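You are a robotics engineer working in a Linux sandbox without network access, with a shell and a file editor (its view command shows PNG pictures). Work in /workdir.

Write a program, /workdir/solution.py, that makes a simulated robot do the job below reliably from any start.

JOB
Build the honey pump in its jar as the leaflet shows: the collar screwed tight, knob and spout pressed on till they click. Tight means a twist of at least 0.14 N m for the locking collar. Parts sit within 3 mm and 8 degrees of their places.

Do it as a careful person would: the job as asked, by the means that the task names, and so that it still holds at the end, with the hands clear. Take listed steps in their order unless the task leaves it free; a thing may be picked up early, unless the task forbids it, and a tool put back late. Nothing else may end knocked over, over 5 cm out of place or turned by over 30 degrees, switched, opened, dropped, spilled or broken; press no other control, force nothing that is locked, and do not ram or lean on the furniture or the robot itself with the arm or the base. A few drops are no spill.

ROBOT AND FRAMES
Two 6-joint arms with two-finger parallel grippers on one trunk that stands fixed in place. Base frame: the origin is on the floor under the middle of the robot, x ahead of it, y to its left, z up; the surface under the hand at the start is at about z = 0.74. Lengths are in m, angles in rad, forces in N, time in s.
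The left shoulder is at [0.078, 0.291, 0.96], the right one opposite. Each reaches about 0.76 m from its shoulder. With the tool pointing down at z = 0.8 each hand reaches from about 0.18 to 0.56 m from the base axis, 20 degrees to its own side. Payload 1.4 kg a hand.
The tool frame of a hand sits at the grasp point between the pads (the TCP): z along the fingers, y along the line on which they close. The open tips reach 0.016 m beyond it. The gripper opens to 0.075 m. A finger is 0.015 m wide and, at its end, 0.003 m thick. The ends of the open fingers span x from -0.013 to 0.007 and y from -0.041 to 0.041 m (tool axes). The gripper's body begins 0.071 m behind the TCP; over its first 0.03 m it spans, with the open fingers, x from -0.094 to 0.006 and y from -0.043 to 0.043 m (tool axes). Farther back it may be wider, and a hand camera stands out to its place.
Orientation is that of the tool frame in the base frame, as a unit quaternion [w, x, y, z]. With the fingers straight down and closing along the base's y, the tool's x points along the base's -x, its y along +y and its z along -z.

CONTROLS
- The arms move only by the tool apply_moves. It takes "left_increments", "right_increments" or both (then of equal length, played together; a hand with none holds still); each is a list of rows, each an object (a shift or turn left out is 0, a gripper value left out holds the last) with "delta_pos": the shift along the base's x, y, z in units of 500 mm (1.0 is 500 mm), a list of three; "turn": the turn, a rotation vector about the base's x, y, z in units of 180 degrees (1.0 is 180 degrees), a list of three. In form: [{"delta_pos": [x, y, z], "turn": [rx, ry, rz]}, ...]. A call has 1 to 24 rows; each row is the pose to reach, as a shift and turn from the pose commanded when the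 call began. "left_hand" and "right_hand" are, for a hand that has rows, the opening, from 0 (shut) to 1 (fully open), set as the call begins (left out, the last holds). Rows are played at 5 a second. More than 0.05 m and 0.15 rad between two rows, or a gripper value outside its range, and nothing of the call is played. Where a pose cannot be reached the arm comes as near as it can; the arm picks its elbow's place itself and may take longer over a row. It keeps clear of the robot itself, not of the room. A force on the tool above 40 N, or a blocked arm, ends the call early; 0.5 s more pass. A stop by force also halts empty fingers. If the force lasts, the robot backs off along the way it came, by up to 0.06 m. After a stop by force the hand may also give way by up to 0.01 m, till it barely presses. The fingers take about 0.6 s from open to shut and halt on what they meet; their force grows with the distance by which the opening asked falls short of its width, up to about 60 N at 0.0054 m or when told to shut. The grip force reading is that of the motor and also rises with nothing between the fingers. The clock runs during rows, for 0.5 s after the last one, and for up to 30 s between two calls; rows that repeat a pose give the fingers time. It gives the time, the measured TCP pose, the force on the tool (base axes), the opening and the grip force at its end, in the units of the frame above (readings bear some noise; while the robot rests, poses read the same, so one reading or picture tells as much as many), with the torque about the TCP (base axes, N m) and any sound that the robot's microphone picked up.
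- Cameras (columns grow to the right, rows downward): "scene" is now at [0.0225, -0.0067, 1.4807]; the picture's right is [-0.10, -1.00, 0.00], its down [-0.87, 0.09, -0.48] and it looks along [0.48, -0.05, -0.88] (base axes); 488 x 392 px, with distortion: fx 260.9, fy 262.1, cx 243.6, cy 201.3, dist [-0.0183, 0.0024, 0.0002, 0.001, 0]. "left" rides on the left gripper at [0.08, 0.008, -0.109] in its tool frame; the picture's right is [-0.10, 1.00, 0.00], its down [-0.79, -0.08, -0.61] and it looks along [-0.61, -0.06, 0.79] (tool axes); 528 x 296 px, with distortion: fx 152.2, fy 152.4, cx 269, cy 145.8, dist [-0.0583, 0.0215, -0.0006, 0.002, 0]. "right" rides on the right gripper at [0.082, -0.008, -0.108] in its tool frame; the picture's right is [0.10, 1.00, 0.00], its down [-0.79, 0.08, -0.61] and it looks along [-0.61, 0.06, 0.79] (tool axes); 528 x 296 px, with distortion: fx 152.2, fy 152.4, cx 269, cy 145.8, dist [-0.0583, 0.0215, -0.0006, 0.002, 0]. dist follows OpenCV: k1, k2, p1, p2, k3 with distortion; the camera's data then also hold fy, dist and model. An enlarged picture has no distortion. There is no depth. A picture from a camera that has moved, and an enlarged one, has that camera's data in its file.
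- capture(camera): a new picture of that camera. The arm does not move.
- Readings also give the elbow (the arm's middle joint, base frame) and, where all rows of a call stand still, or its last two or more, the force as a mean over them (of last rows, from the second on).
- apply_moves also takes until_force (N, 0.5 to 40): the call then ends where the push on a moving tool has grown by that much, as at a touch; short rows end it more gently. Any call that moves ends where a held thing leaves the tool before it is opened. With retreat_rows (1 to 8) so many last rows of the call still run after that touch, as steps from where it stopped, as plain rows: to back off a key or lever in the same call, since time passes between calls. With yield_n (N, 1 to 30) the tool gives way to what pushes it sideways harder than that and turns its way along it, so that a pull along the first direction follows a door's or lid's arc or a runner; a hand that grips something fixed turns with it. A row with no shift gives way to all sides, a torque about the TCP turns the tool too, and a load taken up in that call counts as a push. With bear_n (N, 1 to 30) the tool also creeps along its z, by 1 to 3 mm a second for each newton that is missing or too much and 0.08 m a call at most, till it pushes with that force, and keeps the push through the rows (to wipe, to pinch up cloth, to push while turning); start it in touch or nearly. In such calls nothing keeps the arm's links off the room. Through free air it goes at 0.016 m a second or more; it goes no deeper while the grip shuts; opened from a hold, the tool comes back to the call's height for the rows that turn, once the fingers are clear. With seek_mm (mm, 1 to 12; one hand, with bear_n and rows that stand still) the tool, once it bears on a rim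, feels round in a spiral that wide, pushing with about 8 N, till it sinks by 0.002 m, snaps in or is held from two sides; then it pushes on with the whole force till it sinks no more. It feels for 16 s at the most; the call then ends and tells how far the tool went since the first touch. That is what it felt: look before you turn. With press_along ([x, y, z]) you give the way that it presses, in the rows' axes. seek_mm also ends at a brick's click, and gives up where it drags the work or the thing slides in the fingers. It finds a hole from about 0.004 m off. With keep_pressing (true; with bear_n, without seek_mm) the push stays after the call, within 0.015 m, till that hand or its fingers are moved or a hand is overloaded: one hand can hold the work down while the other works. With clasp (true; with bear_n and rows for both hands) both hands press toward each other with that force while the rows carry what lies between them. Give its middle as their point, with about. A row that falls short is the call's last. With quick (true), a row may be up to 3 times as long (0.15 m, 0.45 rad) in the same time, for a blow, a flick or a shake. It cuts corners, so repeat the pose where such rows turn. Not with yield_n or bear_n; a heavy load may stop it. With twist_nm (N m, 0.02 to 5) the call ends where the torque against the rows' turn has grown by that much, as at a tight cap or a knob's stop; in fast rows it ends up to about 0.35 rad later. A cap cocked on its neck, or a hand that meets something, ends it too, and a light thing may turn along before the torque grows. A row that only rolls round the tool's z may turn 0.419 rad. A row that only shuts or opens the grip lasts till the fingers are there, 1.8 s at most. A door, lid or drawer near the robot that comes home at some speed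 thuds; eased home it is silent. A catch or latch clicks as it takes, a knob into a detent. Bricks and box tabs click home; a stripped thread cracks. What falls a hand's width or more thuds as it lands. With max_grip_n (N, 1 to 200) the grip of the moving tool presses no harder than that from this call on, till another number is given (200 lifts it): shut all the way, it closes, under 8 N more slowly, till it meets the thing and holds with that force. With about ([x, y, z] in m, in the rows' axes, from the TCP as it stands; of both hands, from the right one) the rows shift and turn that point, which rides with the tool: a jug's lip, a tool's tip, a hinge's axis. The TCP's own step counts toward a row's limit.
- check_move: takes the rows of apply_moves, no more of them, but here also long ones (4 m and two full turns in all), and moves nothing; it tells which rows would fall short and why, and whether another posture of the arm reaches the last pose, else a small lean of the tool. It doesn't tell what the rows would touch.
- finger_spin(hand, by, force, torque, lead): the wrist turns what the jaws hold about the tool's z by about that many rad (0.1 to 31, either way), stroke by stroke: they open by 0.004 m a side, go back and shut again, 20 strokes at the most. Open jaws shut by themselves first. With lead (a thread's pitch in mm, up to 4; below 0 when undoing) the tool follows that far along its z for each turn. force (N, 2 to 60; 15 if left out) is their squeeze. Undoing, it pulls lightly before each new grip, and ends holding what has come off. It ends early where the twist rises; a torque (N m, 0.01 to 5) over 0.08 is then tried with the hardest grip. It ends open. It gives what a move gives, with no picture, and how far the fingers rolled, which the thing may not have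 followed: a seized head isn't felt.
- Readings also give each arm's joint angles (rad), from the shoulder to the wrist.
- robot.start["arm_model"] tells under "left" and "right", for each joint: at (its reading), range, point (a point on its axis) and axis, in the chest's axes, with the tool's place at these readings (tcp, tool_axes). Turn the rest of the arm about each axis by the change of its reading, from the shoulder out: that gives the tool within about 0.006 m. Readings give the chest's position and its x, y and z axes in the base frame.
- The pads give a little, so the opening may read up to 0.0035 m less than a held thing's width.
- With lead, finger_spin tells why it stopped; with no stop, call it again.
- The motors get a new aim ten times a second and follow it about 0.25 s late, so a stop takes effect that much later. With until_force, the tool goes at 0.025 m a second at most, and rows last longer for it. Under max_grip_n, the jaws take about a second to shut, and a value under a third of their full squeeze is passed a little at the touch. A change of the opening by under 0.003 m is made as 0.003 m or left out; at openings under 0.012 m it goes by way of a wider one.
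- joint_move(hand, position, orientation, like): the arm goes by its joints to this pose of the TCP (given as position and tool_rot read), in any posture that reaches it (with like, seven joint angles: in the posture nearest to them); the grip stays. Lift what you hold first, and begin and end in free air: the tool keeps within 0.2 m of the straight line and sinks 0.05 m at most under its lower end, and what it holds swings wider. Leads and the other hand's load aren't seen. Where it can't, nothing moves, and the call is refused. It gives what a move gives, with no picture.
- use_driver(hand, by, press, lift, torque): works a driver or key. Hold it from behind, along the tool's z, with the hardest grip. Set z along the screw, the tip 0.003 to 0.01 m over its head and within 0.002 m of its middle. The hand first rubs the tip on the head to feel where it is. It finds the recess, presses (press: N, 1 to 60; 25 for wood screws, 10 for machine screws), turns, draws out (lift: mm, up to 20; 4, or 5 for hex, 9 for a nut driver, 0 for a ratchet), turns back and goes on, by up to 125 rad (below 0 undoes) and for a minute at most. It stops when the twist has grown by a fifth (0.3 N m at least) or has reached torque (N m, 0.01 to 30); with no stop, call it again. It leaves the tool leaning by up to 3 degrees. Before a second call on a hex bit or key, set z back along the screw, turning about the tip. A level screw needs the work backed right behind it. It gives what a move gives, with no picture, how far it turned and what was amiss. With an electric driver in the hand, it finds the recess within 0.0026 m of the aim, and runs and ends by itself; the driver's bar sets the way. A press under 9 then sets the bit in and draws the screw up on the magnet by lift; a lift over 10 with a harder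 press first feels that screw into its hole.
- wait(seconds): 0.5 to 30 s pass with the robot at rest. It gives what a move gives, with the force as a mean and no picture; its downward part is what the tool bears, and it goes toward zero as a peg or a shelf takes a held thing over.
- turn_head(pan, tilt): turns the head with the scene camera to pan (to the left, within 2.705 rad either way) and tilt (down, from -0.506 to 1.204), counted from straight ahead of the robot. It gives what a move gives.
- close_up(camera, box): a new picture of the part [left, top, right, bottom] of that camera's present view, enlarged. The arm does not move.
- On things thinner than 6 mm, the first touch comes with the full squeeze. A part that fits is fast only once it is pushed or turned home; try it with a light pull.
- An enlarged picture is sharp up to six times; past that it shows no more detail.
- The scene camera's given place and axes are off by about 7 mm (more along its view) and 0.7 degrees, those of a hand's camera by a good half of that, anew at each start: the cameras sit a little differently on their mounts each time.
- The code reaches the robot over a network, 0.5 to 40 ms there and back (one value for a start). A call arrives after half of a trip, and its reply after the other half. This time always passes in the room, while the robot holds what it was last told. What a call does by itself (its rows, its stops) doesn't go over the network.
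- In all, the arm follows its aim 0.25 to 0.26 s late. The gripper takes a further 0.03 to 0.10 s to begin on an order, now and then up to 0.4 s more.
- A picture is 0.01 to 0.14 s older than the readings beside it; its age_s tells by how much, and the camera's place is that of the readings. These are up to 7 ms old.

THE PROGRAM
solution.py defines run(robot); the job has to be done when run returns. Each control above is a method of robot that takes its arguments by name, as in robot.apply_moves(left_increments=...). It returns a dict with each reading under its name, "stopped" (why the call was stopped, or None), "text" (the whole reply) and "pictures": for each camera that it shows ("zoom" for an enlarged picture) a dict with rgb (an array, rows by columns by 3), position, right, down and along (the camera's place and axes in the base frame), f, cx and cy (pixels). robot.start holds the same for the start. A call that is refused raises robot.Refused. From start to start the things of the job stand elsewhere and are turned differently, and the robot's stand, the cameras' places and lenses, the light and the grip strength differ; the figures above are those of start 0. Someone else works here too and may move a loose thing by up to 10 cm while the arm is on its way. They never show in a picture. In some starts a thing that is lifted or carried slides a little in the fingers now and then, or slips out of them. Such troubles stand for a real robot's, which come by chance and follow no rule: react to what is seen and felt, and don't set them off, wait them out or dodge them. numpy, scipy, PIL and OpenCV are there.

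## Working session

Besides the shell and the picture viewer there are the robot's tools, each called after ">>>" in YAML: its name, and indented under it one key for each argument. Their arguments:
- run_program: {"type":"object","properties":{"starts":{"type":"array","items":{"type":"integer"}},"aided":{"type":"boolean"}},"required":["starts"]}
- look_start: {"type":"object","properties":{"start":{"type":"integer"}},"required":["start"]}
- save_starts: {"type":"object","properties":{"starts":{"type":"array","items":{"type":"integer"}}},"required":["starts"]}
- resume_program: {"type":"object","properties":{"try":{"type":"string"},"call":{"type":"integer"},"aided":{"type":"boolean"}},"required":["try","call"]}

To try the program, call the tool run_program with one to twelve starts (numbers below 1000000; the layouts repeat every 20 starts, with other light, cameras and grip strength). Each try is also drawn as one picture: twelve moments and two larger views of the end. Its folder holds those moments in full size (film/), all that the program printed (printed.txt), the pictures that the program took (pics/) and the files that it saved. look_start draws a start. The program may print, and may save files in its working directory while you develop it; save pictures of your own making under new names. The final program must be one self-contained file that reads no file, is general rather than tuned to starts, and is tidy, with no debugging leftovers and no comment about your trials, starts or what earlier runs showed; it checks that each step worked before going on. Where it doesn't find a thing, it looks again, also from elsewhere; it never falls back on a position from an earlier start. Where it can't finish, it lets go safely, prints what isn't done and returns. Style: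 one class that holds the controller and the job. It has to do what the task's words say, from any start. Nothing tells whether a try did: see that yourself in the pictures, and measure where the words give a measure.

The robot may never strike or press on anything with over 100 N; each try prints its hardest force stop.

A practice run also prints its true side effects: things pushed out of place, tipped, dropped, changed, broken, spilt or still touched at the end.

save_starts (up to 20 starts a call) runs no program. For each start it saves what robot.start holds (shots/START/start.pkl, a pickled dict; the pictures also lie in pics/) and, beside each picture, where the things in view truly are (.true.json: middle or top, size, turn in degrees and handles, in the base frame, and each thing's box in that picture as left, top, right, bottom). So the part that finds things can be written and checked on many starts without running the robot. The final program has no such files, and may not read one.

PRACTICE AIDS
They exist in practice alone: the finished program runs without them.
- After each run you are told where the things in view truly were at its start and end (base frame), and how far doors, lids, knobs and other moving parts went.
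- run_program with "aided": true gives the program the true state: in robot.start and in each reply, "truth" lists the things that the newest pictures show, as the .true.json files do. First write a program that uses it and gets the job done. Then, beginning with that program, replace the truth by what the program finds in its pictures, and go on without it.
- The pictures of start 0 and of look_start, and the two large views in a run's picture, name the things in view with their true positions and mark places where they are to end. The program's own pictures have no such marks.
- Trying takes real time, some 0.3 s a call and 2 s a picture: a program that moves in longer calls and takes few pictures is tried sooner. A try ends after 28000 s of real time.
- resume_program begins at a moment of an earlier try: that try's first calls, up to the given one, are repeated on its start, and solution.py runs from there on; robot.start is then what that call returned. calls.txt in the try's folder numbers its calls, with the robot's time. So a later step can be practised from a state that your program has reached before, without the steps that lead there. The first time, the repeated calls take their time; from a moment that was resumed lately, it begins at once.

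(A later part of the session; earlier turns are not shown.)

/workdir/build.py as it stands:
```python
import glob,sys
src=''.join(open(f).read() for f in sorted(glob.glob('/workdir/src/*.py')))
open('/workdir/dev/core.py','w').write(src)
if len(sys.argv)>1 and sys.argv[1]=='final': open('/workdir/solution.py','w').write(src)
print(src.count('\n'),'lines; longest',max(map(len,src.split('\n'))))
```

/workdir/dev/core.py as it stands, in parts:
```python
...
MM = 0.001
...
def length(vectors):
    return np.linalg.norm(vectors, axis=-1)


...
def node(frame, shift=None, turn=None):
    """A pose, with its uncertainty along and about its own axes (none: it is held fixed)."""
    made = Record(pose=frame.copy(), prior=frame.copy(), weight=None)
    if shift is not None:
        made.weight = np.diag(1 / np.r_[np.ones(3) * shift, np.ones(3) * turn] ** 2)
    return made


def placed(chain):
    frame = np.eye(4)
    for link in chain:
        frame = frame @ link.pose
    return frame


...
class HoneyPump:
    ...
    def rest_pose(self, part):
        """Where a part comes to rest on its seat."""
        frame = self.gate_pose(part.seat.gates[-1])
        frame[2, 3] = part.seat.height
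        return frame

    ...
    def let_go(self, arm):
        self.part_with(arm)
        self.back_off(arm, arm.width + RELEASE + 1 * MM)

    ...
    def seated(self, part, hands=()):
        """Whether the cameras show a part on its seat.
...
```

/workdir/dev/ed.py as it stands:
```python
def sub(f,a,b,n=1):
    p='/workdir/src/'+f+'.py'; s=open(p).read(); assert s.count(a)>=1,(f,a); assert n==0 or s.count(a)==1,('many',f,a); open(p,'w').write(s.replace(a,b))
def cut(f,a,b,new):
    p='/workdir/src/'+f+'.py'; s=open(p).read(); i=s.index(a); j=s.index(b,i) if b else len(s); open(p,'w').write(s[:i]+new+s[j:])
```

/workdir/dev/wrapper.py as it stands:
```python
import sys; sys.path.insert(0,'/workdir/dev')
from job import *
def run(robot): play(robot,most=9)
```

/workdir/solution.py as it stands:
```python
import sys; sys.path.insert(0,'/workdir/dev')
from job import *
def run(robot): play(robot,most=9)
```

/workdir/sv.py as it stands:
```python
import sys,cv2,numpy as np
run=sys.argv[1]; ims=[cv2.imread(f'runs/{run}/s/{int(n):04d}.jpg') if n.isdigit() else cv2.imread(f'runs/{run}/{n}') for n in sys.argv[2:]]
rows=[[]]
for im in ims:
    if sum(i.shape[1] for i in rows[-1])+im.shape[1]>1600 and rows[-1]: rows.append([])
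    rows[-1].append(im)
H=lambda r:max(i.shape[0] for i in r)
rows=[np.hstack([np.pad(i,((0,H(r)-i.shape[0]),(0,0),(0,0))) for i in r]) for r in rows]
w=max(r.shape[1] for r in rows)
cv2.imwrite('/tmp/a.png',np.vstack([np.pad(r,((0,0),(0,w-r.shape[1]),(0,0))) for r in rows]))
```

```bash
cd /workdir; python3 sv.py 071_start308 345 350 370; sed -n 349,362p runs/071_start308/calls.txt | cut -c1-260; cat src/h_look.py | sed -n 1,140p
```

```text
349 445.6 s capture
350 445.8 s close_up
351 447.8 s apply_moves
352 449.5 s apply_moves
353 451.3 s apply_moves
354 453.0 s apply_moves
355 454.2 s apply_moves
356 455.9 s apply_moves
357 457.7 s apply_moves
358 459.5 s apply_moves
359 460.3 s joint_move
360 461.6 s apply_moves
361 463.5 s apply_moves
362 466.7 s apply_moves

    # ---- looking

    def snap(self, camera, around=None, radius=0.0):
        """A picture of a camera: the whole of it, or the enlarged surroundings of a point."""
        if around is None:
            picture = self.robot.capture(camera=camera.name)["pictures"][camera.name]
        else:
            box = zoom_box(camera.lens, carry(inverse(placed(camera.chain)), around), radius)
            picture = self.robot.close_up(camera=camera.name, box=box)["pictures"]["zoom"]
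        view = make_view(picture)
        view.camera, view.chain, view.things = camera, camera.chain or view.chain, self.things()
        return view

    def find_kit(self):
        """Finds the board and the jar with the scene camera, and sets everything in their frame.

        If they don't show, the arms will rest elsewhere for the next look.
        """
        for arm in self.arms:
            if self.fixtures:
                self.park(arm)
            else:
                self.jump(arm, arm.rests[0])
        for gaze in None, (0.0, 0.95), (0.6, 0.95), (-0.6, 0.95):
            if gaze and "head pan, tilt" in self.reply:
                self.take(self.robot.turn_head(pan=gaze[0], tilt=gaze[1]))
            self.scene.chain, self.leaflet = None, []
            view = self.snap(self.scene)
            for guess in board_guesses(view):
                self.set_kit(guess)
                camera = node(inverse(guess) @ view.told, 30 * MM, 2 * DEG)
                view.chain, view.things, self.scene.chain = (camera,), self.things(), (camera,)
                motions = pose(grid(*[steps(-40, 40, 4) * MM] * 2, [0])) @ spin(Z, steps(-3, 3, 1) * DEG)[:, None]
                lock_on([view], camera, inverse(camera.pose) @ motions.reshape(-1, 4, 4) @ camera.pose, 10 * MM)
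                views = self.scene_views()
                fit(views, [camera], np.array([5, 3, 2, 1, 0, 0]) * MM, LANDMARKS)
                if kit_agreement(views) > 0.55:
                    yaw = rot(rotvec(view.told[:3, :3] @ camera.pose[:3, :3].T) * Z)
                    self.set_kit(pose(view.told[:3, 3] - yaw @ camera.pose[:3, 3], yaw))
                    self.scene.chain, self.leaflet = (node(camera.pose, 0.5 * MM, 0.05 * DEG),), [find_leaflet(view)]
                    return
        for arm in self.arms:
            arm.rests.append(arm.rests.pop(0))
        raise RuntimeError("the board with the jar was not found")

    def follow_kit(self):
        """The board is not fixed to the table; if it has shifted, the arms and the camera are set anew in its frame."""
        views, shift = self.scene_views(), node(np.eye(4), np.array([8, 8, 0.01]) * MM, np.array([0.01, 0.01, 2]) * DEG)
        for view in views:
            view.chain = shift, *view.chain
        fit(views, [shift], np.array([8, 5, 3, 2, 1, 0]) * MM, LANDMARKS)
        if kit_agreement(views) < 0.42:
            self.find_kit()
        elif length(twist(np.eye(4), shift.pose) * np.repeat([1, 0.2], 3)) > 1.2 * MM:
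            self.scene.chain = node(placed(views[0].chain), 0.5 * MM, 0.05 * DEG),
            self.set_kit(self.arms[0].shoulder @ inverse(shift.pose @ self.arms[0].foot))

    def set_kit(self, kit):
        self.fixtures = [thing(name, form, node(np.eye(4))) for name, form in
                         (("board", BOARD), ("stands", STANDS), ("jar", JAR), ("table", TABLE), ("room", KEEP_OUT))]
        self.fixtures.append(thing("trunk", TRUNK, node(inverse(kit)), margin=12 * MM))
        for arm in self.arms:
            arm.foot = inverse(kit) @ arm.shoulder
            arm.doubt[:6, :6] += np.diag([3 * MM, 3 * MM, 0, 0, 0, 0.4 * DEG]) ** 2
            self.renew(arm)

    def scene_views(self):
        return [self.snap(self.scene, (x, y, 0.02), 0.16) for x, y in grid((-0.11, 0.08), (-0.16, 0.16))]

    def place_camera(self, arm, view):
        """Places a hand's camera on the hand by the fingers in its pictures."""
        shifts, tool, fingers = pose(grid(*[steps(-10, 10, 1) * MM] * 3)), arm.tool.pose, [arm.name + " finger"]
        views = [view, self.snap(arm, carry(tool, -0.012 * Z), 0.035)]
        scores = sum(try_motions(each, tool @ shifts @ inverse(tool), 2.0, fingers) for each in views)
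        arm.mount.pose = inverse(shifts[scores.argmax()]) @ arm.mount.prior
        fit(views, [arm.mount], np.array([2, 1, 0.5, 0]) * MM, fingers)

    def place_hand(self, arm, view):
        """Places a hand by a whole picture of its camera; tells whether the picture bears that out.

        The hand is sought widely the first time, and whenever the kit doesn't show where it should.
        """
        reckoned, doubt = arm.tool.pose, np.sqrt(np.diag(np.linalg.inv(arm.tool.weight)))
        slack = np.clip(2 * length(doubt[:3]) + 0.4 * length(doubt[3:]), 2 * MM, 10 * MM)
        fit([view], [arm.tool], slack * np.array([1, 0.6, 0.3, 0]), LANDMARKS)
        nearby, score = arm.tool.pose, kit_agreement([view]) * arm.placed
        if score > 0.45:
            return True
        turns = pose(rotation=rot(grid(*[steps(-12, 12, 1) * DEG] * 2, steps(-7.5, 7.5, 2.5) * DEG)))
        motions, eye = pose(np.outer((-0.015, 0, 0.015), Z))[:, None] @ turns, pose(arm.mount.pose[:3, 3])
        weight, (looser, needed) = arm.tool.weight, (16, 0.62) if arm.placed else (1, 0.4)
        arm.tool.pose, arm.tool.weight = reckoned, weight / looser
        if lock_on([view], arm.tool, eye @ motions.reshape(-1, 4, 4) @ inverse(eye), 10 * MM) > needed:
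            arm.placed, arm.doubt = True, arm.doubt * looser
            return True
        arm.tool.pose, arm.tool.weight = nearby if score > 0.3 else reckoned, weight
        if not arm.placed:
            raise RuntimeError(f"the {arm.name} camera did not make out the kit")
        return score > 0.3

    def look(self, arm, around, radius):
        """A whole and an enlarged picture of a hand's camera, with the hand placed by them."""
        if self.swaying:
            self.take(self.robot.wait(seconds=0.7))
            self.swaying = False
        views = [self.snap(arm)]
        if not arm.placed:
            self.place_camera(arm, views[0])
        sure = self.place_hand(arm, views[0])
        views.append(self.snap(arm, around, radius))
        if sure:
            self.learn(arm, fit(views, [arm.tool], (1.5 * MM, 0.7 * MM, 0), LANDMARKS))
        return views

    def learn(self, arm, information):
        floor = np.diag(np.repeat([0.25 * MM, 0.06 * DEG], 3) ** 2)
        learn_flaws(arm, arm.tool.pose, np.linalg.inv(np.linalg.inv(information + np.eye(6)) + floor))
        arm.tool.prior, arm.tool.weight = arm.tool.pose, np.linalg.inv(tool_doubt(arm)[2])

    def go_to_watch(self, arm, target, distances, worth, screens=(), squints=(0,)):
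        """Aims a hand's camera at a target from the free place whose line of sight is worth most."""
        heading, slope, distance, roll, squint = grid(steps(-165, 180, 15) * DEG, steps(0, 70, 10) * DEG, distances,
                                                      steps(-90, 90, 30) * DEG, squints).T
        sights = tool_pose(target, heading, slope, roll) @ pose(-np.outer(distance, Z))
        tools = sights @ spin(X, squint) @ spin(Y, 15 * DEG) @ pose(-arm.mount.pose[:3, 3])
        postures = motor_angles(arm, tools)
        scores = worth(sights) - 1.5 * distance - 0.03 * length(postures - arm.angles) - 0.2 * np.abs(squint)
        usable = np.flatnonzero((leeway(postures) > 0.05) & (tools[:, 2, 3] > 0.12) & np.isfinite(scores))
        screens = [*screens, *self.other(arm).things]
        things = self.standing() + self.carried(self.other(arm)) + screens
        for batch in batches(usable[np.argsort(-scores[usable])], 40):
            batch = batch[~hidden(np.asarray(target), sights[batch, :3, 3], screens, start=10 * MM)]
            for k in batch[self.gaps(arm, postures[batch], things) > 26 * MM] if len(batch) else ():
                if self.follow(arm, postures[k], 1):
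                    return True
        return False
```

View /tmp/a.png

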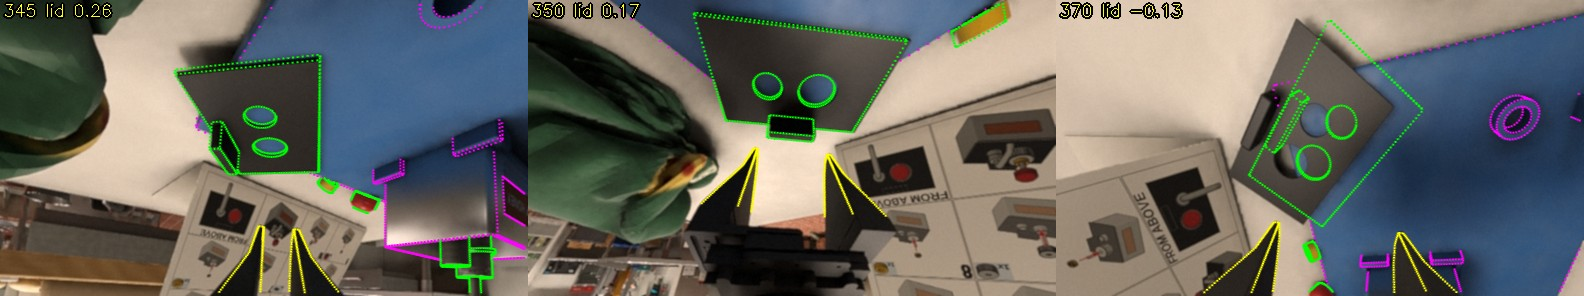

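```bash
cd /workdir; grep -n "TIGHT" src/*.py | head; for d in runs/071_*; do echo $d $(grep "stroke" $d/log.txt | awk '{printf "%s:%s ", $4, substr($5,1,5)}'); done
```

```text
src/f_grips.py:14:TIGHT = 0.32
src/l_job.py:139:            if felt > TIGHT:
src/l_job.py:157:            if (self.turn_collar(arm, stroke, 28, [stroke[::2]], 0.9, twist_nm=0.2) > 0.5 * TIGHT
src/l_job.py:158:                    and TIGHT < self.turn_collar(arm, stroke, 45, stroke[1:11, None], 0.25) < np.inf):
runs/071_start302 25:0.09 25:0.04 25:0.02 25:0.09 25:0.05 25:0.05 25:0.01 25:0.07 25:0.21 9:0.53
runs/071_start303 21:0.07 21:0.05 21:0.03 21:0.04 21:0.01 21:0.05 21:0.06 21:0.05 21:0.07 21:0.06 21:0.48 9:0.81
runs/071_start305 25:0.08 25:0.04 25:-0.02 25:0.02 25:0.08 25:0.03 25:0.08 25:0.04 25:0.2 9:0.48
runs/071_start306 25:0.01 25:0.05 25:0.02 25:0.03 25:0.04 25:0.03 25:0.04 25:0.04 25:0.26 9:0.69
runs/071_start307 25:-0.03 25:-0.01 25:0.07 25:0.05 25:0.03 25:0.02 25:0.05 25:0.0 25:0.25 9:0.64
runs/071_start308 25:0.02 25:0.01 25:0.01 25:0.02 25:0.05 25:0.0 25:0.03 25:-0.02 25:inf 9:0.8
runs/071_start309 25:inf 9:0.04 25:0.03 25:0.01 25:0.04 25:0.08 25:0.05 25:0.04 25:-0.01 25:inf 9:0.78
runs/071_start310 25:-0.01 25:0.04 25:0.0 25:0.06 25:0.03 25:0.0 25:0.04 25:0.03 25:0.25 9:0.67
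runs/071_start312 25:0.01 25:0.08 25:0.05 25:0.03 25:0.02 25:0.06 25:0.05 25:0.03 25:inf 9:0.07 25:inf 9:0.51
runs/071_start314 25:0.03 25:0.04 25:0.03 25:0.05 25:0.07 25:0.08 25:0.06 25:0.06 25:0.22 9:0.39
runs/071_start315 25:0.07 25:0.01 25:0.01 25:0.04 25:0.05 25:0.01 25:0.02 25:0.05 25:0.22 9:0.56
runs/071_start316 25:0.02 25:0.03 25:-0.03 25:0.03 25:0.04 25:0.01 25:0.06 25:0.05 25:inf 9:0.55
```

```bash
cd /workdir; export OMP_NUM_THREADS=1 OPENBLAS_NUM_THREADS=1; cat > /tmp/ed2.py <<'E'
import sys; sys.path.insert(0,'/workdir/dev')
from ed import sub, cut
sub('l_job','''        """Leaves the held part on its seat, pressed if it clicks, and sees that it is there."""
''','''        """Leaves the held part on its seat, pressed if it clicks, and sees that it is there.

        What it had pushed aside springs back as it is let go.
        """
''')
sub('l_job','''        self.let_go(arm)
        if not self.seated(part, [arm, *helpers]):''','''        self.let_go(arm)
        for host in self.kit.body, self.kit.plunger:
            if host.done and length((placed(host.chain) - self.rest_pose(host))[:2, 3]) > 1.5 * MM:
                host.chain = node(self.rest_pose(host)),
        if not self.seated(part, [arm, *helpers]):''')
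E
python3 /tmp/ed2.py; python3 build.py; cd dev; (python3 dummy.py 0 2 > /tmp/du0.txt 2>&1 & python3 dummy.py 9 15 > /tmp/du1.txt 2>&1; wait); tail -n 4 /tmp/du0.txt /tmp/du1.txt; cd ..; cp dev/wrapper.py solution.py
```

```text
2235 lines; longest 120
==> /tmp/du0.txt <==
The pump is built.
0 real 37 sim 576 mem 208
The pump is built.
2 real 61 sim 650 mem 208

==> /tmp/du1.txt <==
The pump is built.
9 real 52 sim 580 mem 204
The pump is built.
15 real 25 sim 562 mem 204
```

>>> run_program:
  starts: [400,401,404,411,413,417,418,419,402,403,405,416]

```text
start 400: the program ran to its end; ended at 1078 s after 820 calls; force stops 0; side effects: none; picture: runs/072_start400/film.png
truly, at the start (base frame, m): pump body middle [0.565, 0.084, 0.81], turned 104.0 degrees; valve ball middle [0.34, 0.17, 0.768], turned -90.0 degrees; valve ball middle [0.34, 0.08, 0.768], turned -90.0 degrees; pump spring middle [0.398, 0.25, 0.767], turned -44.0 degrees; pump plunger middle [0.459, 0.147, 0.796], turned -19.0 degrees; jar lid middle [0.53, -0.26, 0.768], turned -83.0 degrees; portion ring middle [0.316, -0.119, 0.759], turned 73.0 degrees; locking collar middle [0.426, -0.319, 0.761], turned 44.0 degrees; pump knob middle [0.573, -0.069, 0.766], turned 153.0 degrees; pump spout middle [0.281, 0.003, 0.757], turned 167.0 degrees; honey jar middle [0.465, -0.035, 0.799], turned -90.0 degrees; pump board middle [0.435, -0.035, 0.77], turned -90.0 degrees; green staff t-shirt middle [0.45, -0.455, 0.784], its own corners (two of the hem, then the upper outer ends) [[0.354, -0.473, 0.742], [0.465, -0.439, 0.741], [0.356, -0.553, 0.749], [0.374, -0.393, 0.741]], the middle of its top edge [0.556, -0.485, 0.746], 12% lying open
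truly, at the end (base frame, m): pump body middle [0.465, -0.034, 0.814], turned -91.0 degrees; pump plunger middle [0.466, -0.014, 0.879], turned -46.0 degrees; jar lid middle [0.466, -0.035, 0.858], turned -91.0 degrees; portion ring middle [0.466, -0.015, 0.88], turned 47.0 degrees; locking collar middle [0.466, -0.015, 0.861], turned 164.0 degrees; pump knob middle [0.466, -0.014, 0.924], turned 145.0 degrees; pump spout middle [0.428, -0.06, 0.876], turned -91.0 degrees; green staff t-shirt middle [0.45, -0.455, 0.784], its own corners (two of the hem, then the upper outer ends) [[0.354, -0.473, 0.742], [0.465, -0.439, 0.741], [0.356, -0.553, 0.749], [0.374, -0.393, 0.741]], the middle of its top edge [0.556, -0.485, 0.746], 12% lying open; folded green t-shirt middle [0.455, -0.794, 0.769], turned -89.0 degrees
The pump is built.
real 2020 cpu 155 mem 304

start 401: the program ran to its end; ended at 1353 s after 982 calls; force stops 0; side effects: none; picture: runs/072_start401/film.png
truly, at the start (base frame, m): pump body middle [0.669, 0.083, 0.81], turned 71.0 degrees; valve ball middle [0.44, 0.12, 0.768], turned -90.0 degrees; valve ball middle [0.44, 0.03, 0.768], turned -90.0 degrees; pump spring middle [0.477, 0.053, 0.781], turned 20.0 degrees; pump plunger middle [0.496, 0.197, 0.782], turned 69.0 degrees; jar lid middle [0.547, -0.312, 0.768], turned 93.0 degrees; portion ring middle [0.381, -0.305, 0.745], turned 59.0 degrees; locking collar middle [0.45, -0.331, 0.767], turned -20.0 degrees; pump knob middle [0.385, -0.04, 0.761], turned -153.0 degrees; pump spout middle [0.392, -0.21, 0.766], turned 19.0 degrees; honey jar middle [0.565, -0.085, 0.799], turned -90.0 degrees; pump board middle [0.535, -0.085, 0.77], turned -90.0 degrees
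truly, at the end (base frame, m): pump body middle [0.566, -0.084, 0.814], turned -90.0 degrees; pump plunger middle [0.565, -0.065, 0.879], turned 53.0 degrees; jar lid middle [0.565, -0.084, 0.858], turned -91.0 degrees; portion ring middle [0.565, -0.065, 0.88], turned 94.0 degrees; locking collar middle [0.565, -0.064, 0.861], turned 84.0 degrees; pump knob middle [0.565, -0.065, 0.924], turned 84.0 degrees; pump spout middle [0.529, -0.11, 0.876], turned -91.0 degrees; green staff t-shirt middle [0.55, -0.505, 0.784], its own corners (two of the hem, then the upper outer ends) [[0.454, -0.523, 0.742], [0.565, -0.489, 0.741], [0.456, -0.603, 0.749], [0.474, -0.443, 0.741]], the middle of its top edge [0.656, -0.535, 0.746], 12% lying open
The pump is built.
real 2416 cpu 201 mem 340

start 404: the program ran to its end; ended at 1271 s after 966 calls; force stops 0; side effects: none; picture: runs/072_start404/film.png
truly, at the start (base frame, m): pump body middle [0.695, 0.123, 0.759], turned 128.0 degrees; valve ball middle [0.39, 0.07, 0.768], turned -90.0 degrees; valve ball middle [0.39, -0.02, 0.768], turned -90.0 degrees; pump spring middle [0.427, 0.047, 0.781], turned -79.0 degrees; pump plunger middle [0.55, -0.032, 0.796], turned -107.0 degrees; jar lid middle [0.55, -0.31, 0.768], turned -90.0 degrees; portion ring middle [0.325, -0.159, 0.745], turned 28.0 degrees; locking collar middle [0.641, -0.246, 0.761], turned 117.0 degrees; pump knob middle [0.371, -0.097, 0.766], turned 16.0 degrees; pump spout middle [0.438, -0.345, 0.766], turned 122.0 degrees; honey jar middle [0.515, -0.135, 0.799], turned -90.0 degrees; pump board middle [0.485, -0.135, 0.77], turned -90.0 degrees; green staff t-shirt middle [0.5, -0.555, 0.784], its own corners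 (two of the hem, then the upper outer ends) [[0.404, -0.573, 0.742], [0.515, -0.539, 0.741], [0.406, -0.653, 0.749], [0.424, -0.493, 0.741]], the middle of its top edge [0.606, -0.585, 0.746], 12% lying open
truly, at the end (base frame, m): pump body middle [0.515, -0.135, 0.814], turned -92.0 degrees; pump plunger middle [0.516, -0.116, 0.879], turned -98.0 degrees; jar lid middle [0.515, -0.134, 0.858], turned -89.0 degrees; portion ring middle [0.516, -0.115, 0.88], turned 17.0 degrees; locking collar middle [0.515, -0.115, 0.861], turned -142.0 degrees; pump knob middle [0.516, -0.116, 0.924], turned 31.0 degrees; pump spout middle [0.477, -0.161, 0.876], turned -91.0 degrees; green staff t-shirt middle [0.5, -0.555, 0.784], its own corners (two of the hem, then the upper outer ends) [[0.404, -0.573, 0.742], [0.515, -0.539, 0.741], [0.406, -0.653, 0.749], [0.424, -0.493, 0.741]], the middle of its top edge [0.606, -0.585, 0.746], 12% lying open
Trouble: the body did not come down on the board.
Trouble: the fingers missed the part.
The pump is built.
real 2147 cpu 205 mem 337

start 411: the program ran to its end; ended at 1188 s after 929 calls; force stops 0; side effects: none; picture: runs/072_start411/film.png
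truly, at the start (base frame, m): pump body middle [0.544, 0.114, 0.81], turned -2.0 degrees; valve ball middle [0.34, 0.07, 0.768], turned -90.0 degrees; valve ball middle [0.34, -0.02, 0.768], turned -90.0 degrees; pump spring middle [0.283, -0.029, 0.767], turned -85.0 degrees; pump plunger middle [0.462, -0.002, 0.796], turned 91.0 degrees; jar lid middle [0.5, -0.31, 0.768], turned -90.0 degrees; portion ring middle [0.276, -0.202, 0.745], turned 88.0 degrees; locking collar middle [0.379, -0.417, 0.762], turned 108.0 degrees; pump knob middle [0.28, -0.134, 0.759], turned -152.0 degrees; pump spout middle [0.391, -0.115, 0.766], turned -155.0 degrees; honey jar middle [0.465, -0.135, 0.799], turned -90.0 degrees; pump board middle [0.435, -0.135, 0.77], turned -90.0 degrees
truly, at the end (base frame, m): pump body middle [0.466, -0.134, 0.814], turned -90.0 degrees; pump plunger middle [0.467, -0.114, 0.879], turned 103.0 degrees; jar lid middle [0.466, -0.133, 0.858], turned -91.0 degrees; portion ring middle [0.466, -0.114, 0.88], turned 4.0 degrees; locking collar middle [0.466, -0.114, 0.861], turned -144.0 degrees; pump knob middle [0.467, -0.114, 0.924], turned 45.0 degrees; pump spout middle [0.429, -0.16, 0.876], turned -90.0 degrees; green staff t-shirt middle [0.45, -0.555, 0.784], its own corners (two of the hem, then the upper outer ends) [[0.354, -0.573, 0.742], [0.465, -0.539, 0.741], [0.356, -0.653, 0.749], [0.374, -0.493, 0.741]], the middle of its top edge [0.556, -0.585, 0.746], 12% lying open
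Trouble: the knob is not home.
The pump is built.
real 2141 cpu 169 mem 340

start 413: the program ran to its end; ended at 1245 s after 901 calls; force stops 0; side effects: none; picture: runs/072_start413/film.png
truly, at the start (base frame, m): pump body middle [0.696, 0.119, 0.759], turned 126.0 degrees; valve ball middle [0.39, 0.02, 0.768], turned -90.0 degrees; valve ball middle [0.39, -0.07, 0.768], turned -90.0 degrees; pump spring middle [0.498, -0.05, 0.781], turned 58.0 degrees; pump plunger middle [0.421, 0.057, 0.796], turned 142.0 degrees; jar lid middle [0.585, -0.374, 0.768], turned 179.0 degrees; portion ring middle [0.483, -0.464, 0.752], turned -63.0 degrees; locking collar middle [0.451, -0.338, 0.767], turned -125.0 degrees; pump knob middle [0.329, -0.128, 0.759], turned -45.0 degrees; pump spout middle [0.328, -0.207, 0.754], turned -173.0 degrees; honey jar middle [0.515, -0.185, 0.799], turned -90.0 degrees; pump board middle [0.485, -0.185, 0.77], turned -90.0 degrees; green staff t-shirt middle [0.5, -0.605, 0.784], its own corners (two of the hem, then the upper outer ends) [[0.404, -0.623, 0.742], [0.515, -0.589, 0.741], [0.406, -0.703, 0.749], [0.424, -0.543, 0.741]], the middle of its top edge [0.606, -0.635, 0.746], 12% lying open
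truly, at the end (base frame, m): pump body middle [0.515, -0.186, 0.814], turned -91.0 degrees; pump plunger middle [0.515, -0.165, 0.879], turned 98.0 degrees; jar lid middle [0.515, -0.185, 0.858], turned -90.0 degrees; portion ring middle [0.515, -0.166, 0.88], turned 41.0 degrees; locking collar middle [0.515, -0.166, 0.861], turned -91.0 degrees; pump knob middle [0.515, -0.165, 0.924], turned -172.0 degrees; pump spout middle [0.478, -0.211, 0.876], turned -91.0 degrees; green staff t-shirt middle [0.5, -0.605, 0.784], its own corners (two of the hem, then the upper outer ends) [[0.404, -0.623, 0.742], [0.515, -0.589, 0.741], [0.406, -0.703, 0.749], [0.424, -0.543, 0.741]], the middle of its top edge [0.606, -0.635, 0.746], 12% lying open
The pump is built.
real 2177 cpu 207 mem 318

start 417: the program ran to its end; ended at 1507 s after 1085 calls; force stops 0; side effects: none; picture: runs/072_start417/film.png
truly, at the start (base frame, m): pump body middle [0.635, 0.134, 0.81], turned -19.0 degrees; valve ball middle [0.49, 0.12, 0.768], turned -90.0 degrees; pump spring middle [0.507, 0.088, 0.781], turned -6.0 degrees; pump plunger middle [0.431, 0.158, 0.782], turned -89.0 degrees; jar lid middle [0.68, -0.29, 0.768], turned 137.0 degrees; portion ring middle [0.502, -0.236, 0.759], turned 96.0 degrees; pump knob middle [0.472, -0.036, 0.766], turned -31.0 degrees; pump spout middle [0.41, -0.193, 0.75], turned 171.0 degrees; pump board middle [0.585, -0.085, 0.77], turned -90.0 degrees; honey jar middle [0.615, -0.085, 0.799], turned -90.0 degrees
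truly, at the end (base frame, m): pump body middle [0.615, -0.085, 0.814], turned -90.0 degrees; pump plunger middle [0.614, -0.065, 0.879], turned -113.0 degrees; jar lid middle [0.615, -0.085, 0.858], turned -90.0 degrees; portion ring middle [0.615, -0.065, 0.88], turned 169.0 degrees; locking collar middle [0.615, -0.065, 0.861], turned -138.0 degrees; pump knob middle [0.614, -0.065, 0.924], turned -65.0 degrees; pump spout middle [0.578, -0.108, 0.876], turned -94.0 degrees; green staff t-shirt middle [0.6, -0.505, 0.784], its own corners (two of the hem, then the upper outer ends) [[0.504, -0.523, 0.742], [0.615, -0.489, 0.741], [0.506, -0.603, 0.749], [0.524, -0.443, 0.741]], the middle of its top edge [0.706, -0.535, 0.746], 12% lying open
The pump is built.
real 2695 cpu 209 mem 326

start 418: the program ran to its end; ended at 1329 s after 950 calls; force stops 0; side effects: none; picture: runs/072_start418/film.png
truly, at the start (base frame, m): pump body middle [0.649, 0.037, 0.805], turned -39.0 degrees; valve ball middle [0.39, 0.12, 0.768], turned -90.0 degrees; valve ball middle [0.39, 0.03, 0.768], turned -90.0 degrees; pump spring middle [0.445, 0.018, 0.781], turned 131.0 degrees; pump plunger middle [0.55, 0.165, 0.796], turned -133.0 degrees; jar lid middle [0.55, -0.26, 0.768], turned -90.0 degrees; portion ring middle [0.446, -0.368, 0.745], turned -30.0 degrees; locking collar middle [0.391, -0.191, 0.767], turned 175.0 degrees; pump knob middle [0.638, -0.233, 0.76], turned 26.0 degrees; pump spout middle [0.419, -0.245, 0.766], turned -77.0 degrees; green staff t-shirt middle [0.5, -0.505, 0.784], its own corners (two of the hem, then the upper outer ends) [[0.404, -0.523, 0.742], [0.515, -0.489, 0.741], [0.406, -0.603, 0.749], [0.424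, -0.443, 0.741]], the middle of its top edge [0.606, -0.535, 0.746], 12% lying open
truly, at the end (base frame, m): pump body middle [0.516, -0.084, 0.814], turned -90.0 degrees; pump plunger middle [0.516, -0.064, 0.879], turned -156.0 degrees; jar lid middle [0.516, -0.083, 0.858], turned -91.0 degrees; portion ring middle [0.517, -0.064, 0.88], turned 15.0 degrees; locking collar middle [0.516, -0.064, 0.861], turned 144.0 degrees; pump knob middle [0.516, -0.064, 0.924], turned 15.0 degrees; pump spout middle [0.479, -0.109, 0.876], turned -91.0 degrees; green staff t-shirt middle [0.5, -0.505, 0.784], its own corners (two of the hem, then the upper outer ends) [[0.404, -0.523, 0.742], [0.515, -0.489, 0.741], [0.406, -0.603, 0.749], [0.424, -0.443, 0.741]], the middle of its top edge [0.606, -0.535, 0.746], 12% lying open
Trouble: the right hand has met something.
The pump is built.
real 2417 cpu 233 mem 371

start 419: the program ran to its end; ended at 1126 s after 866 calls; force stops 0; side effects: none; picture: runs/072_start419/film.png
truly, at the start (base frame, m): pump body middle [0.485, 0.168, 0.81], turned -36.0 degrees; valve ball middle [0.34, 0.22, 0.768], turned -90.0 degrees; valve ball middle [0.34, 0.13, 0.768], turned -90.0 degrees; pump spring middle [0.486, 0.272, 0.781], turned 169.0 degrees; pump plunger middle [0.429, 0.28, 0.796], turned 175.0 degrees; jar lid middle [0.573, -0.182, 0.768], turned 102.0 degrees; portion ring middle [0.266, 0.098, 0.745], turned 13.0 degrees; locking collar middle [0.445, -0.174, 0.767], turned -63.0 degrees; pump knob middle [0.286, -0.254, 0.76], turned -73.0 degrees; pump spout middle [0.319, 0.03, 0.757], turned 111.0 degrees; honey jar middle [0.465, 0.015, 0.799], turned -90.0 degrees;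 pump board middle [0.435, 0.015, 0.77], turned -90.0 degrees
truly, at the end (base frame, m): pump body middle [0.466, 0.014, 0.814], turned -90.0 degrees; pump plunger middle [0.466, 0.034, 0.879], turned 124.0 degrees; jar lid middle [0.466, 0.015, 0.858], turned -89.0 degrees; portion ring middle [0.466, 0.034, 0.88], turned 108.0 degrees; locking collar middle [0.466, 0.034, 0.861], turned -78.0 degrees; pump knob middle [0.466, 0.034, 0.924], turned -29.0 degrees; pump spout middle [0.429, -0.011, 0.876], turned -91.0 degrees; green staff t-shirt middle [0.45, -0.405, 0.784], its own corners (two of the hem, then the upper outer ends) [[0.354, -0.423, 0.742], [0.465, -0.389, 0.741], [0.356, -0.503, 0.749], [0.374, -0.343, 0.741]], the middle of its top edge [0.556, -0.435, 0.746], 12% lying open; folded green t-shirt middle [0.455, -0.744, 0.769], turned -89.0 degrees; folded green t-shirt middle [0.461, -0.752, 0.749], turned -91.0 degrees
The pump is built.
real 1983 cpu 189 mem 335

start 402: the program ran to its end; ended at 2212 s after 1283 calls; force stops 0; side effects: none; picture: runs/072_start402/film.png
truly, at the start (base frame, m): pump body middle [0.559, 0.221, 0.81], turned -114.0 degrees; valve ball middle [0.44, 0.22, 0.768], turned -90.0 degrees; valve ball middle [0.44, 0.13, 0.768], turned -90.0 degrees; pump spring middle [0.705, 0.209, 0.751], turned -91.0 degrees; pump plunger middle [0.403, 0.265, 0.796], turned -58.0 degrees; jar lid middle [0.639, -0.198, 0.768], turned -26.0 degrees; portion ring middle [0.524, -0.216, 0.759], turned -84.0 degrees; locking collar middle [0.705, -0.007, 0.753], turned -107.0 degrees; pump knob middle [0.385, 0.033, 0.761], turned -26.0 degrees; pump spout middle [0.471, 0.006, 0.766],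 turned 18.0 degrees; green staff t-shirt middle [0.55, -0.405, 0.784], its own corners (two of the hem, then the upper outer ends) [[0.454, -0.423, 0.742], [0.565, -0.389, 0.741], [0.456, -0.503, 0.749], [0.474, -0.343, 0.741]], the middle of its top edge [0.656, -0.435, 0.746], 12% lying open; honey jar middle [0.565, 0.015, 0.799], turned -90.0 degrees; pump board middle [0.535, 0.015, 0.77], turned -90.0 degrees
truly, at the end (base frame, m): pump body middle [0.565, 0.014, 0.814], turned -89.0 degrees; pump plunger middle [0.403, 0.265, 0.796], turned -58.0 degrees; jar lid middle [0.639, -0.198, 0.768], turned -26.0 degrees; portion ring middle [0.524, -0.216, 0.759], turned -84.0 degrees; locking collar middle [0.705, -0.007, 0.753], turned -107.0 degrees; pump knob middle [0.384, 0.033, 0.761], turned -26.0 degrees; pump spout middle [0.471, 0.006, 0.766], turned 18.0 degrees; green staff t-shirt middle [0.55, -0.405, 0.784], its own corners (two of the hem, then the upper outer ends) [[0.454, -0.423, 0.742], [0.565, -0.389, 0.741], [0.456, -0.503, 0.749], [0.474, -0.343, 0.741]], the middle of its top edge [0.656, -0.435, 0.746], 12% lying open
Trouble: the body slipped out of the fingers.
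Trouble: the spring is not home.
Trouble: the spring was not found.
Trouble: the spring was not found.
Trouble: the spring was not found.
Trouble: the spring was not found.
Trouble: the spring was not found.
Trouble: the spring was not found.
Trouble: the spring was not found.
Not done: fit the spring, fit the plunger, fit the lid, fit the collar, tighten the collar, fit the ring, fit the knob, fit the spout
real 2986 cpu 812 mem 782

start 403: the program ran to its end; ended at 1325 s after 958 calls; force stops 0; side effects: none; picture: runs/072_start403/film.png
truly, at the start (base frame, m): pump body middle [0.421, 0.097, 0.81], turned -10.0 degrees; valve ball middle [0.29, 0.12, 0.768], turned -90.0 degrees; valve ball middle [0.29, 0.03, 0.768], turned -90.0 degrees; pump spring middle [0.538, 0.128, 0.767], turned -32.0 degrees; pump plunger middle [0.451, 0.179, 0.796], turned -64.0 degrees; jar lid middle [0.492, -0.3, 0.768], turned 6.0 degrees; portion ring middle [0.336, -0.082, 0.759], turned -25.0 degrees; locking collar middle [0.228, -0.26, 0.761], turned -5.0 degrees; pump knob middle [0.367, -0.341, 0.766], turned 110.0 degrees; pump spout middle [0.238, -0.356, 0.752], turned -119.0 degrees; honey jar middle [0.415, -0.085, 0.799], turned -90.0 degrees; pump board middle [0.385, -0.085, 0.77], turned -90.0 degrees; green staff t-shirt middle [0.4, -0.505, 0.784], its own corners (two of the hem, then the upper outer ends) [[0.304, -0.523, 0.742], [0.415, -0.489, 0.741], [0.306, -0.603, 0.749], [0.324, -0.443, 0.741]], the middle of its top edge [0.506, -0.535, 0.746], 12% lying open
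truly, at the end (base frame, m): pump body middle [0.415, -0.084, 0.814], turned -92.0 degrees; pump plunger middle [0.416, -0.065, 0.879], turned -89.0 degrees; jar lid middle [0.415, -0.083, 0.858], turned -91.0 degrees; portion ring middle [0.416, -0.065, 0.88], turned 132.0 degrees; locking collar middle [0.416, -0.064, 0.861], turned -57.0 degrees; pump knob middle [0.416, -0.065, 0.924], turned 167.0 degrees; pump spout middle [0.377, -0.109, 0.876], turned -93.0 degrees; green staff t-shirt middle [0.4, -0.505, 0.784], its own corners (two of the hem, then the upper outer ends) [[0.304, -0.523, 0.742], [0.415, -0.489, 0.741], [0.306, -0.603, 0.749], [0.324, -0.443, 0.741]], the middle of its top edge [0.506, -0.535, 0.746], 12% lying open
Trouble: the spout slipped out of the fingers.
The pump is built.
real 2358 cpu 248 mem 326

start 405: the program ran to its end; ended at 1262 s after 887 calls; force stops 0; side effects: none; picture: runs/072_start405/film.png
truly, at the start (base frame, m): pump body middle [0.618, 0.223, 0.81], turned 170.0 degrees; valve ball middle [0.44, 0.27, 0.768], turned -90.0 degrees; valve ball middle [0.44, 0.18, 0.768], turned -90.0 degrees; pump plunger middle [0.467, 0.233, 0.796], turned -36.0 degrees; jar lid middle [0.6, -0.11, 0.768], turned -90.0 degrees; portion ring middle [0.47, -0.222, 0.745], turned -41.0 degrees; locking collar middle [0.386, -0.206, 0.76], turned -30.0 degrees; pump knob middle [0.407, 0.131, 0.766], turned -49.0 degrees; pump spout middle [0.475, -0.106, 0.766], turned -57.0 degrees; pump board middle [0.535, 0.065, 0.77], turned -90.0 degrees; honey jar middle [0.565, 0.065, 0.799], turned -90.0 degrees
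truly, at the end (base frame, m): pump body middle [0.565, 0.065, 0.814], turned -91.0 degrees; pump plunger middle [0.566, 0.085, 0.879], turned -52.0 degrees; jar lid middle [0.565, 0.065, 0.858], turned -92.0 degrees; portion ring middle [0.567, 0.085, 0.88], turned -33.0 degrees; locking collar middle [0.566, 0.085, 0.861], turned 27.0 degrees; pump knob middle [0.566, 0.085, 0.924], turned -42.0 degrees; pump spout middle [0.528, 0.04, 0.876], turned -92.0 degrees; green staff t-shirt middle [0.55, -0.355, 0.784], its own corners (two of the hem, then the upper outer ends) [[0.454, -0.373, 0.742], [0.565, -0.339, 0.741], [0.456, -0.453, 0.749], [0.474, -0.293, 0.741]], the middle of its top edge [0.656, -0.385, 0.746], 12% lying open; folded green t-shirt middle [0.555, -0.694, 0.769], turned -89.0 degrees
Trouble: the lid was not where it had been.
The pump is built.
real 2199 cpu 266 mem 412

start 416: the program ran to its end; ended at 1286 s after 920 calls; force stops 0; side effects: none; picture: runs/072_start416/film.png
truly, at the start (base frame, m): pump body middle [0.613, 0.13, 0.81], turned 167.0 degrees; valve ball middle [0.39, 0.07, 0.768], turned -90.0 degrees; valve ball middle [0.39, -0.02, 0.768], turned -90.0 degrees; pump spring middle [0.669, -0.027, 0.751], turned 100.0 degrees; pump plunger middle [0.592, 0.069, 0.796], turned 7.0 degrees; jar lid middle [0.555, -0.336, 0.768], turned 72.0 degrees; portion ring middle [0.391, -0.421, 0.751], turned 24.0 degrees; locking collar middle [0.349, -0.172, 0.767], turned -13.0 degrees; pump knob middle [0.434, -0.249, 0.766], turned -118.0 degrees; pump spout middle [0.35, -0.332, 0.758], turned 160.0 degrees; honey jar middle [0.515, -0.135, 0.799], turned -90.0 degrees; pump board middle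 [0.485, -0.135, 0.77], turned -90.0 degrees; green staff t-shirt middle [0.5, -0.555, 0.784], its own corners (two of the hem, then the upper outer ends) [[0.404, -0.573, 0.742], [0.515, -0.539, 0.741], [0.406, -0.653, 0.749], [0.424, -0.493, 0.741]], the middle of its top edge [0.606, -0.585, 0.746], 12% lying open
truly, at the end (base frame, m): pump body middle [0.515, -0.134, 0.814], turned -91.0 degrees; pump plunger middle [0.516, -0.114, 0.879], turned 2.0 degrees; jar lid middle [0.516, -0.133, 0.858], turned -90.0 degrees; portion ring middle [0.516, -0.114, 0.88], turned -60.0 degrees; locking collar middle [0.516, -0.114, 0.861], turned -60.0 degrees; pump knob middle [0.516, -0.114, 0.924], turned -154.0 degrees; pump spout middle [0.478, -0.159, 0.876], turned -92.0 degrees; green staff t-shirt middle [0.5, -0.555, 0.784], its own corners (two of the hem, then the upper outer ends) [[0.404, -0.573, 0.742], [0.515, -0.539, 0.741], [0.406, -0.653, 0.749], [0.424, -0.493, 0.741]], the middle of its top edge [0.606, -0.585, 0.746], 12% lying open
The pump is built.
real 2358 cpu 218 mem 377
```

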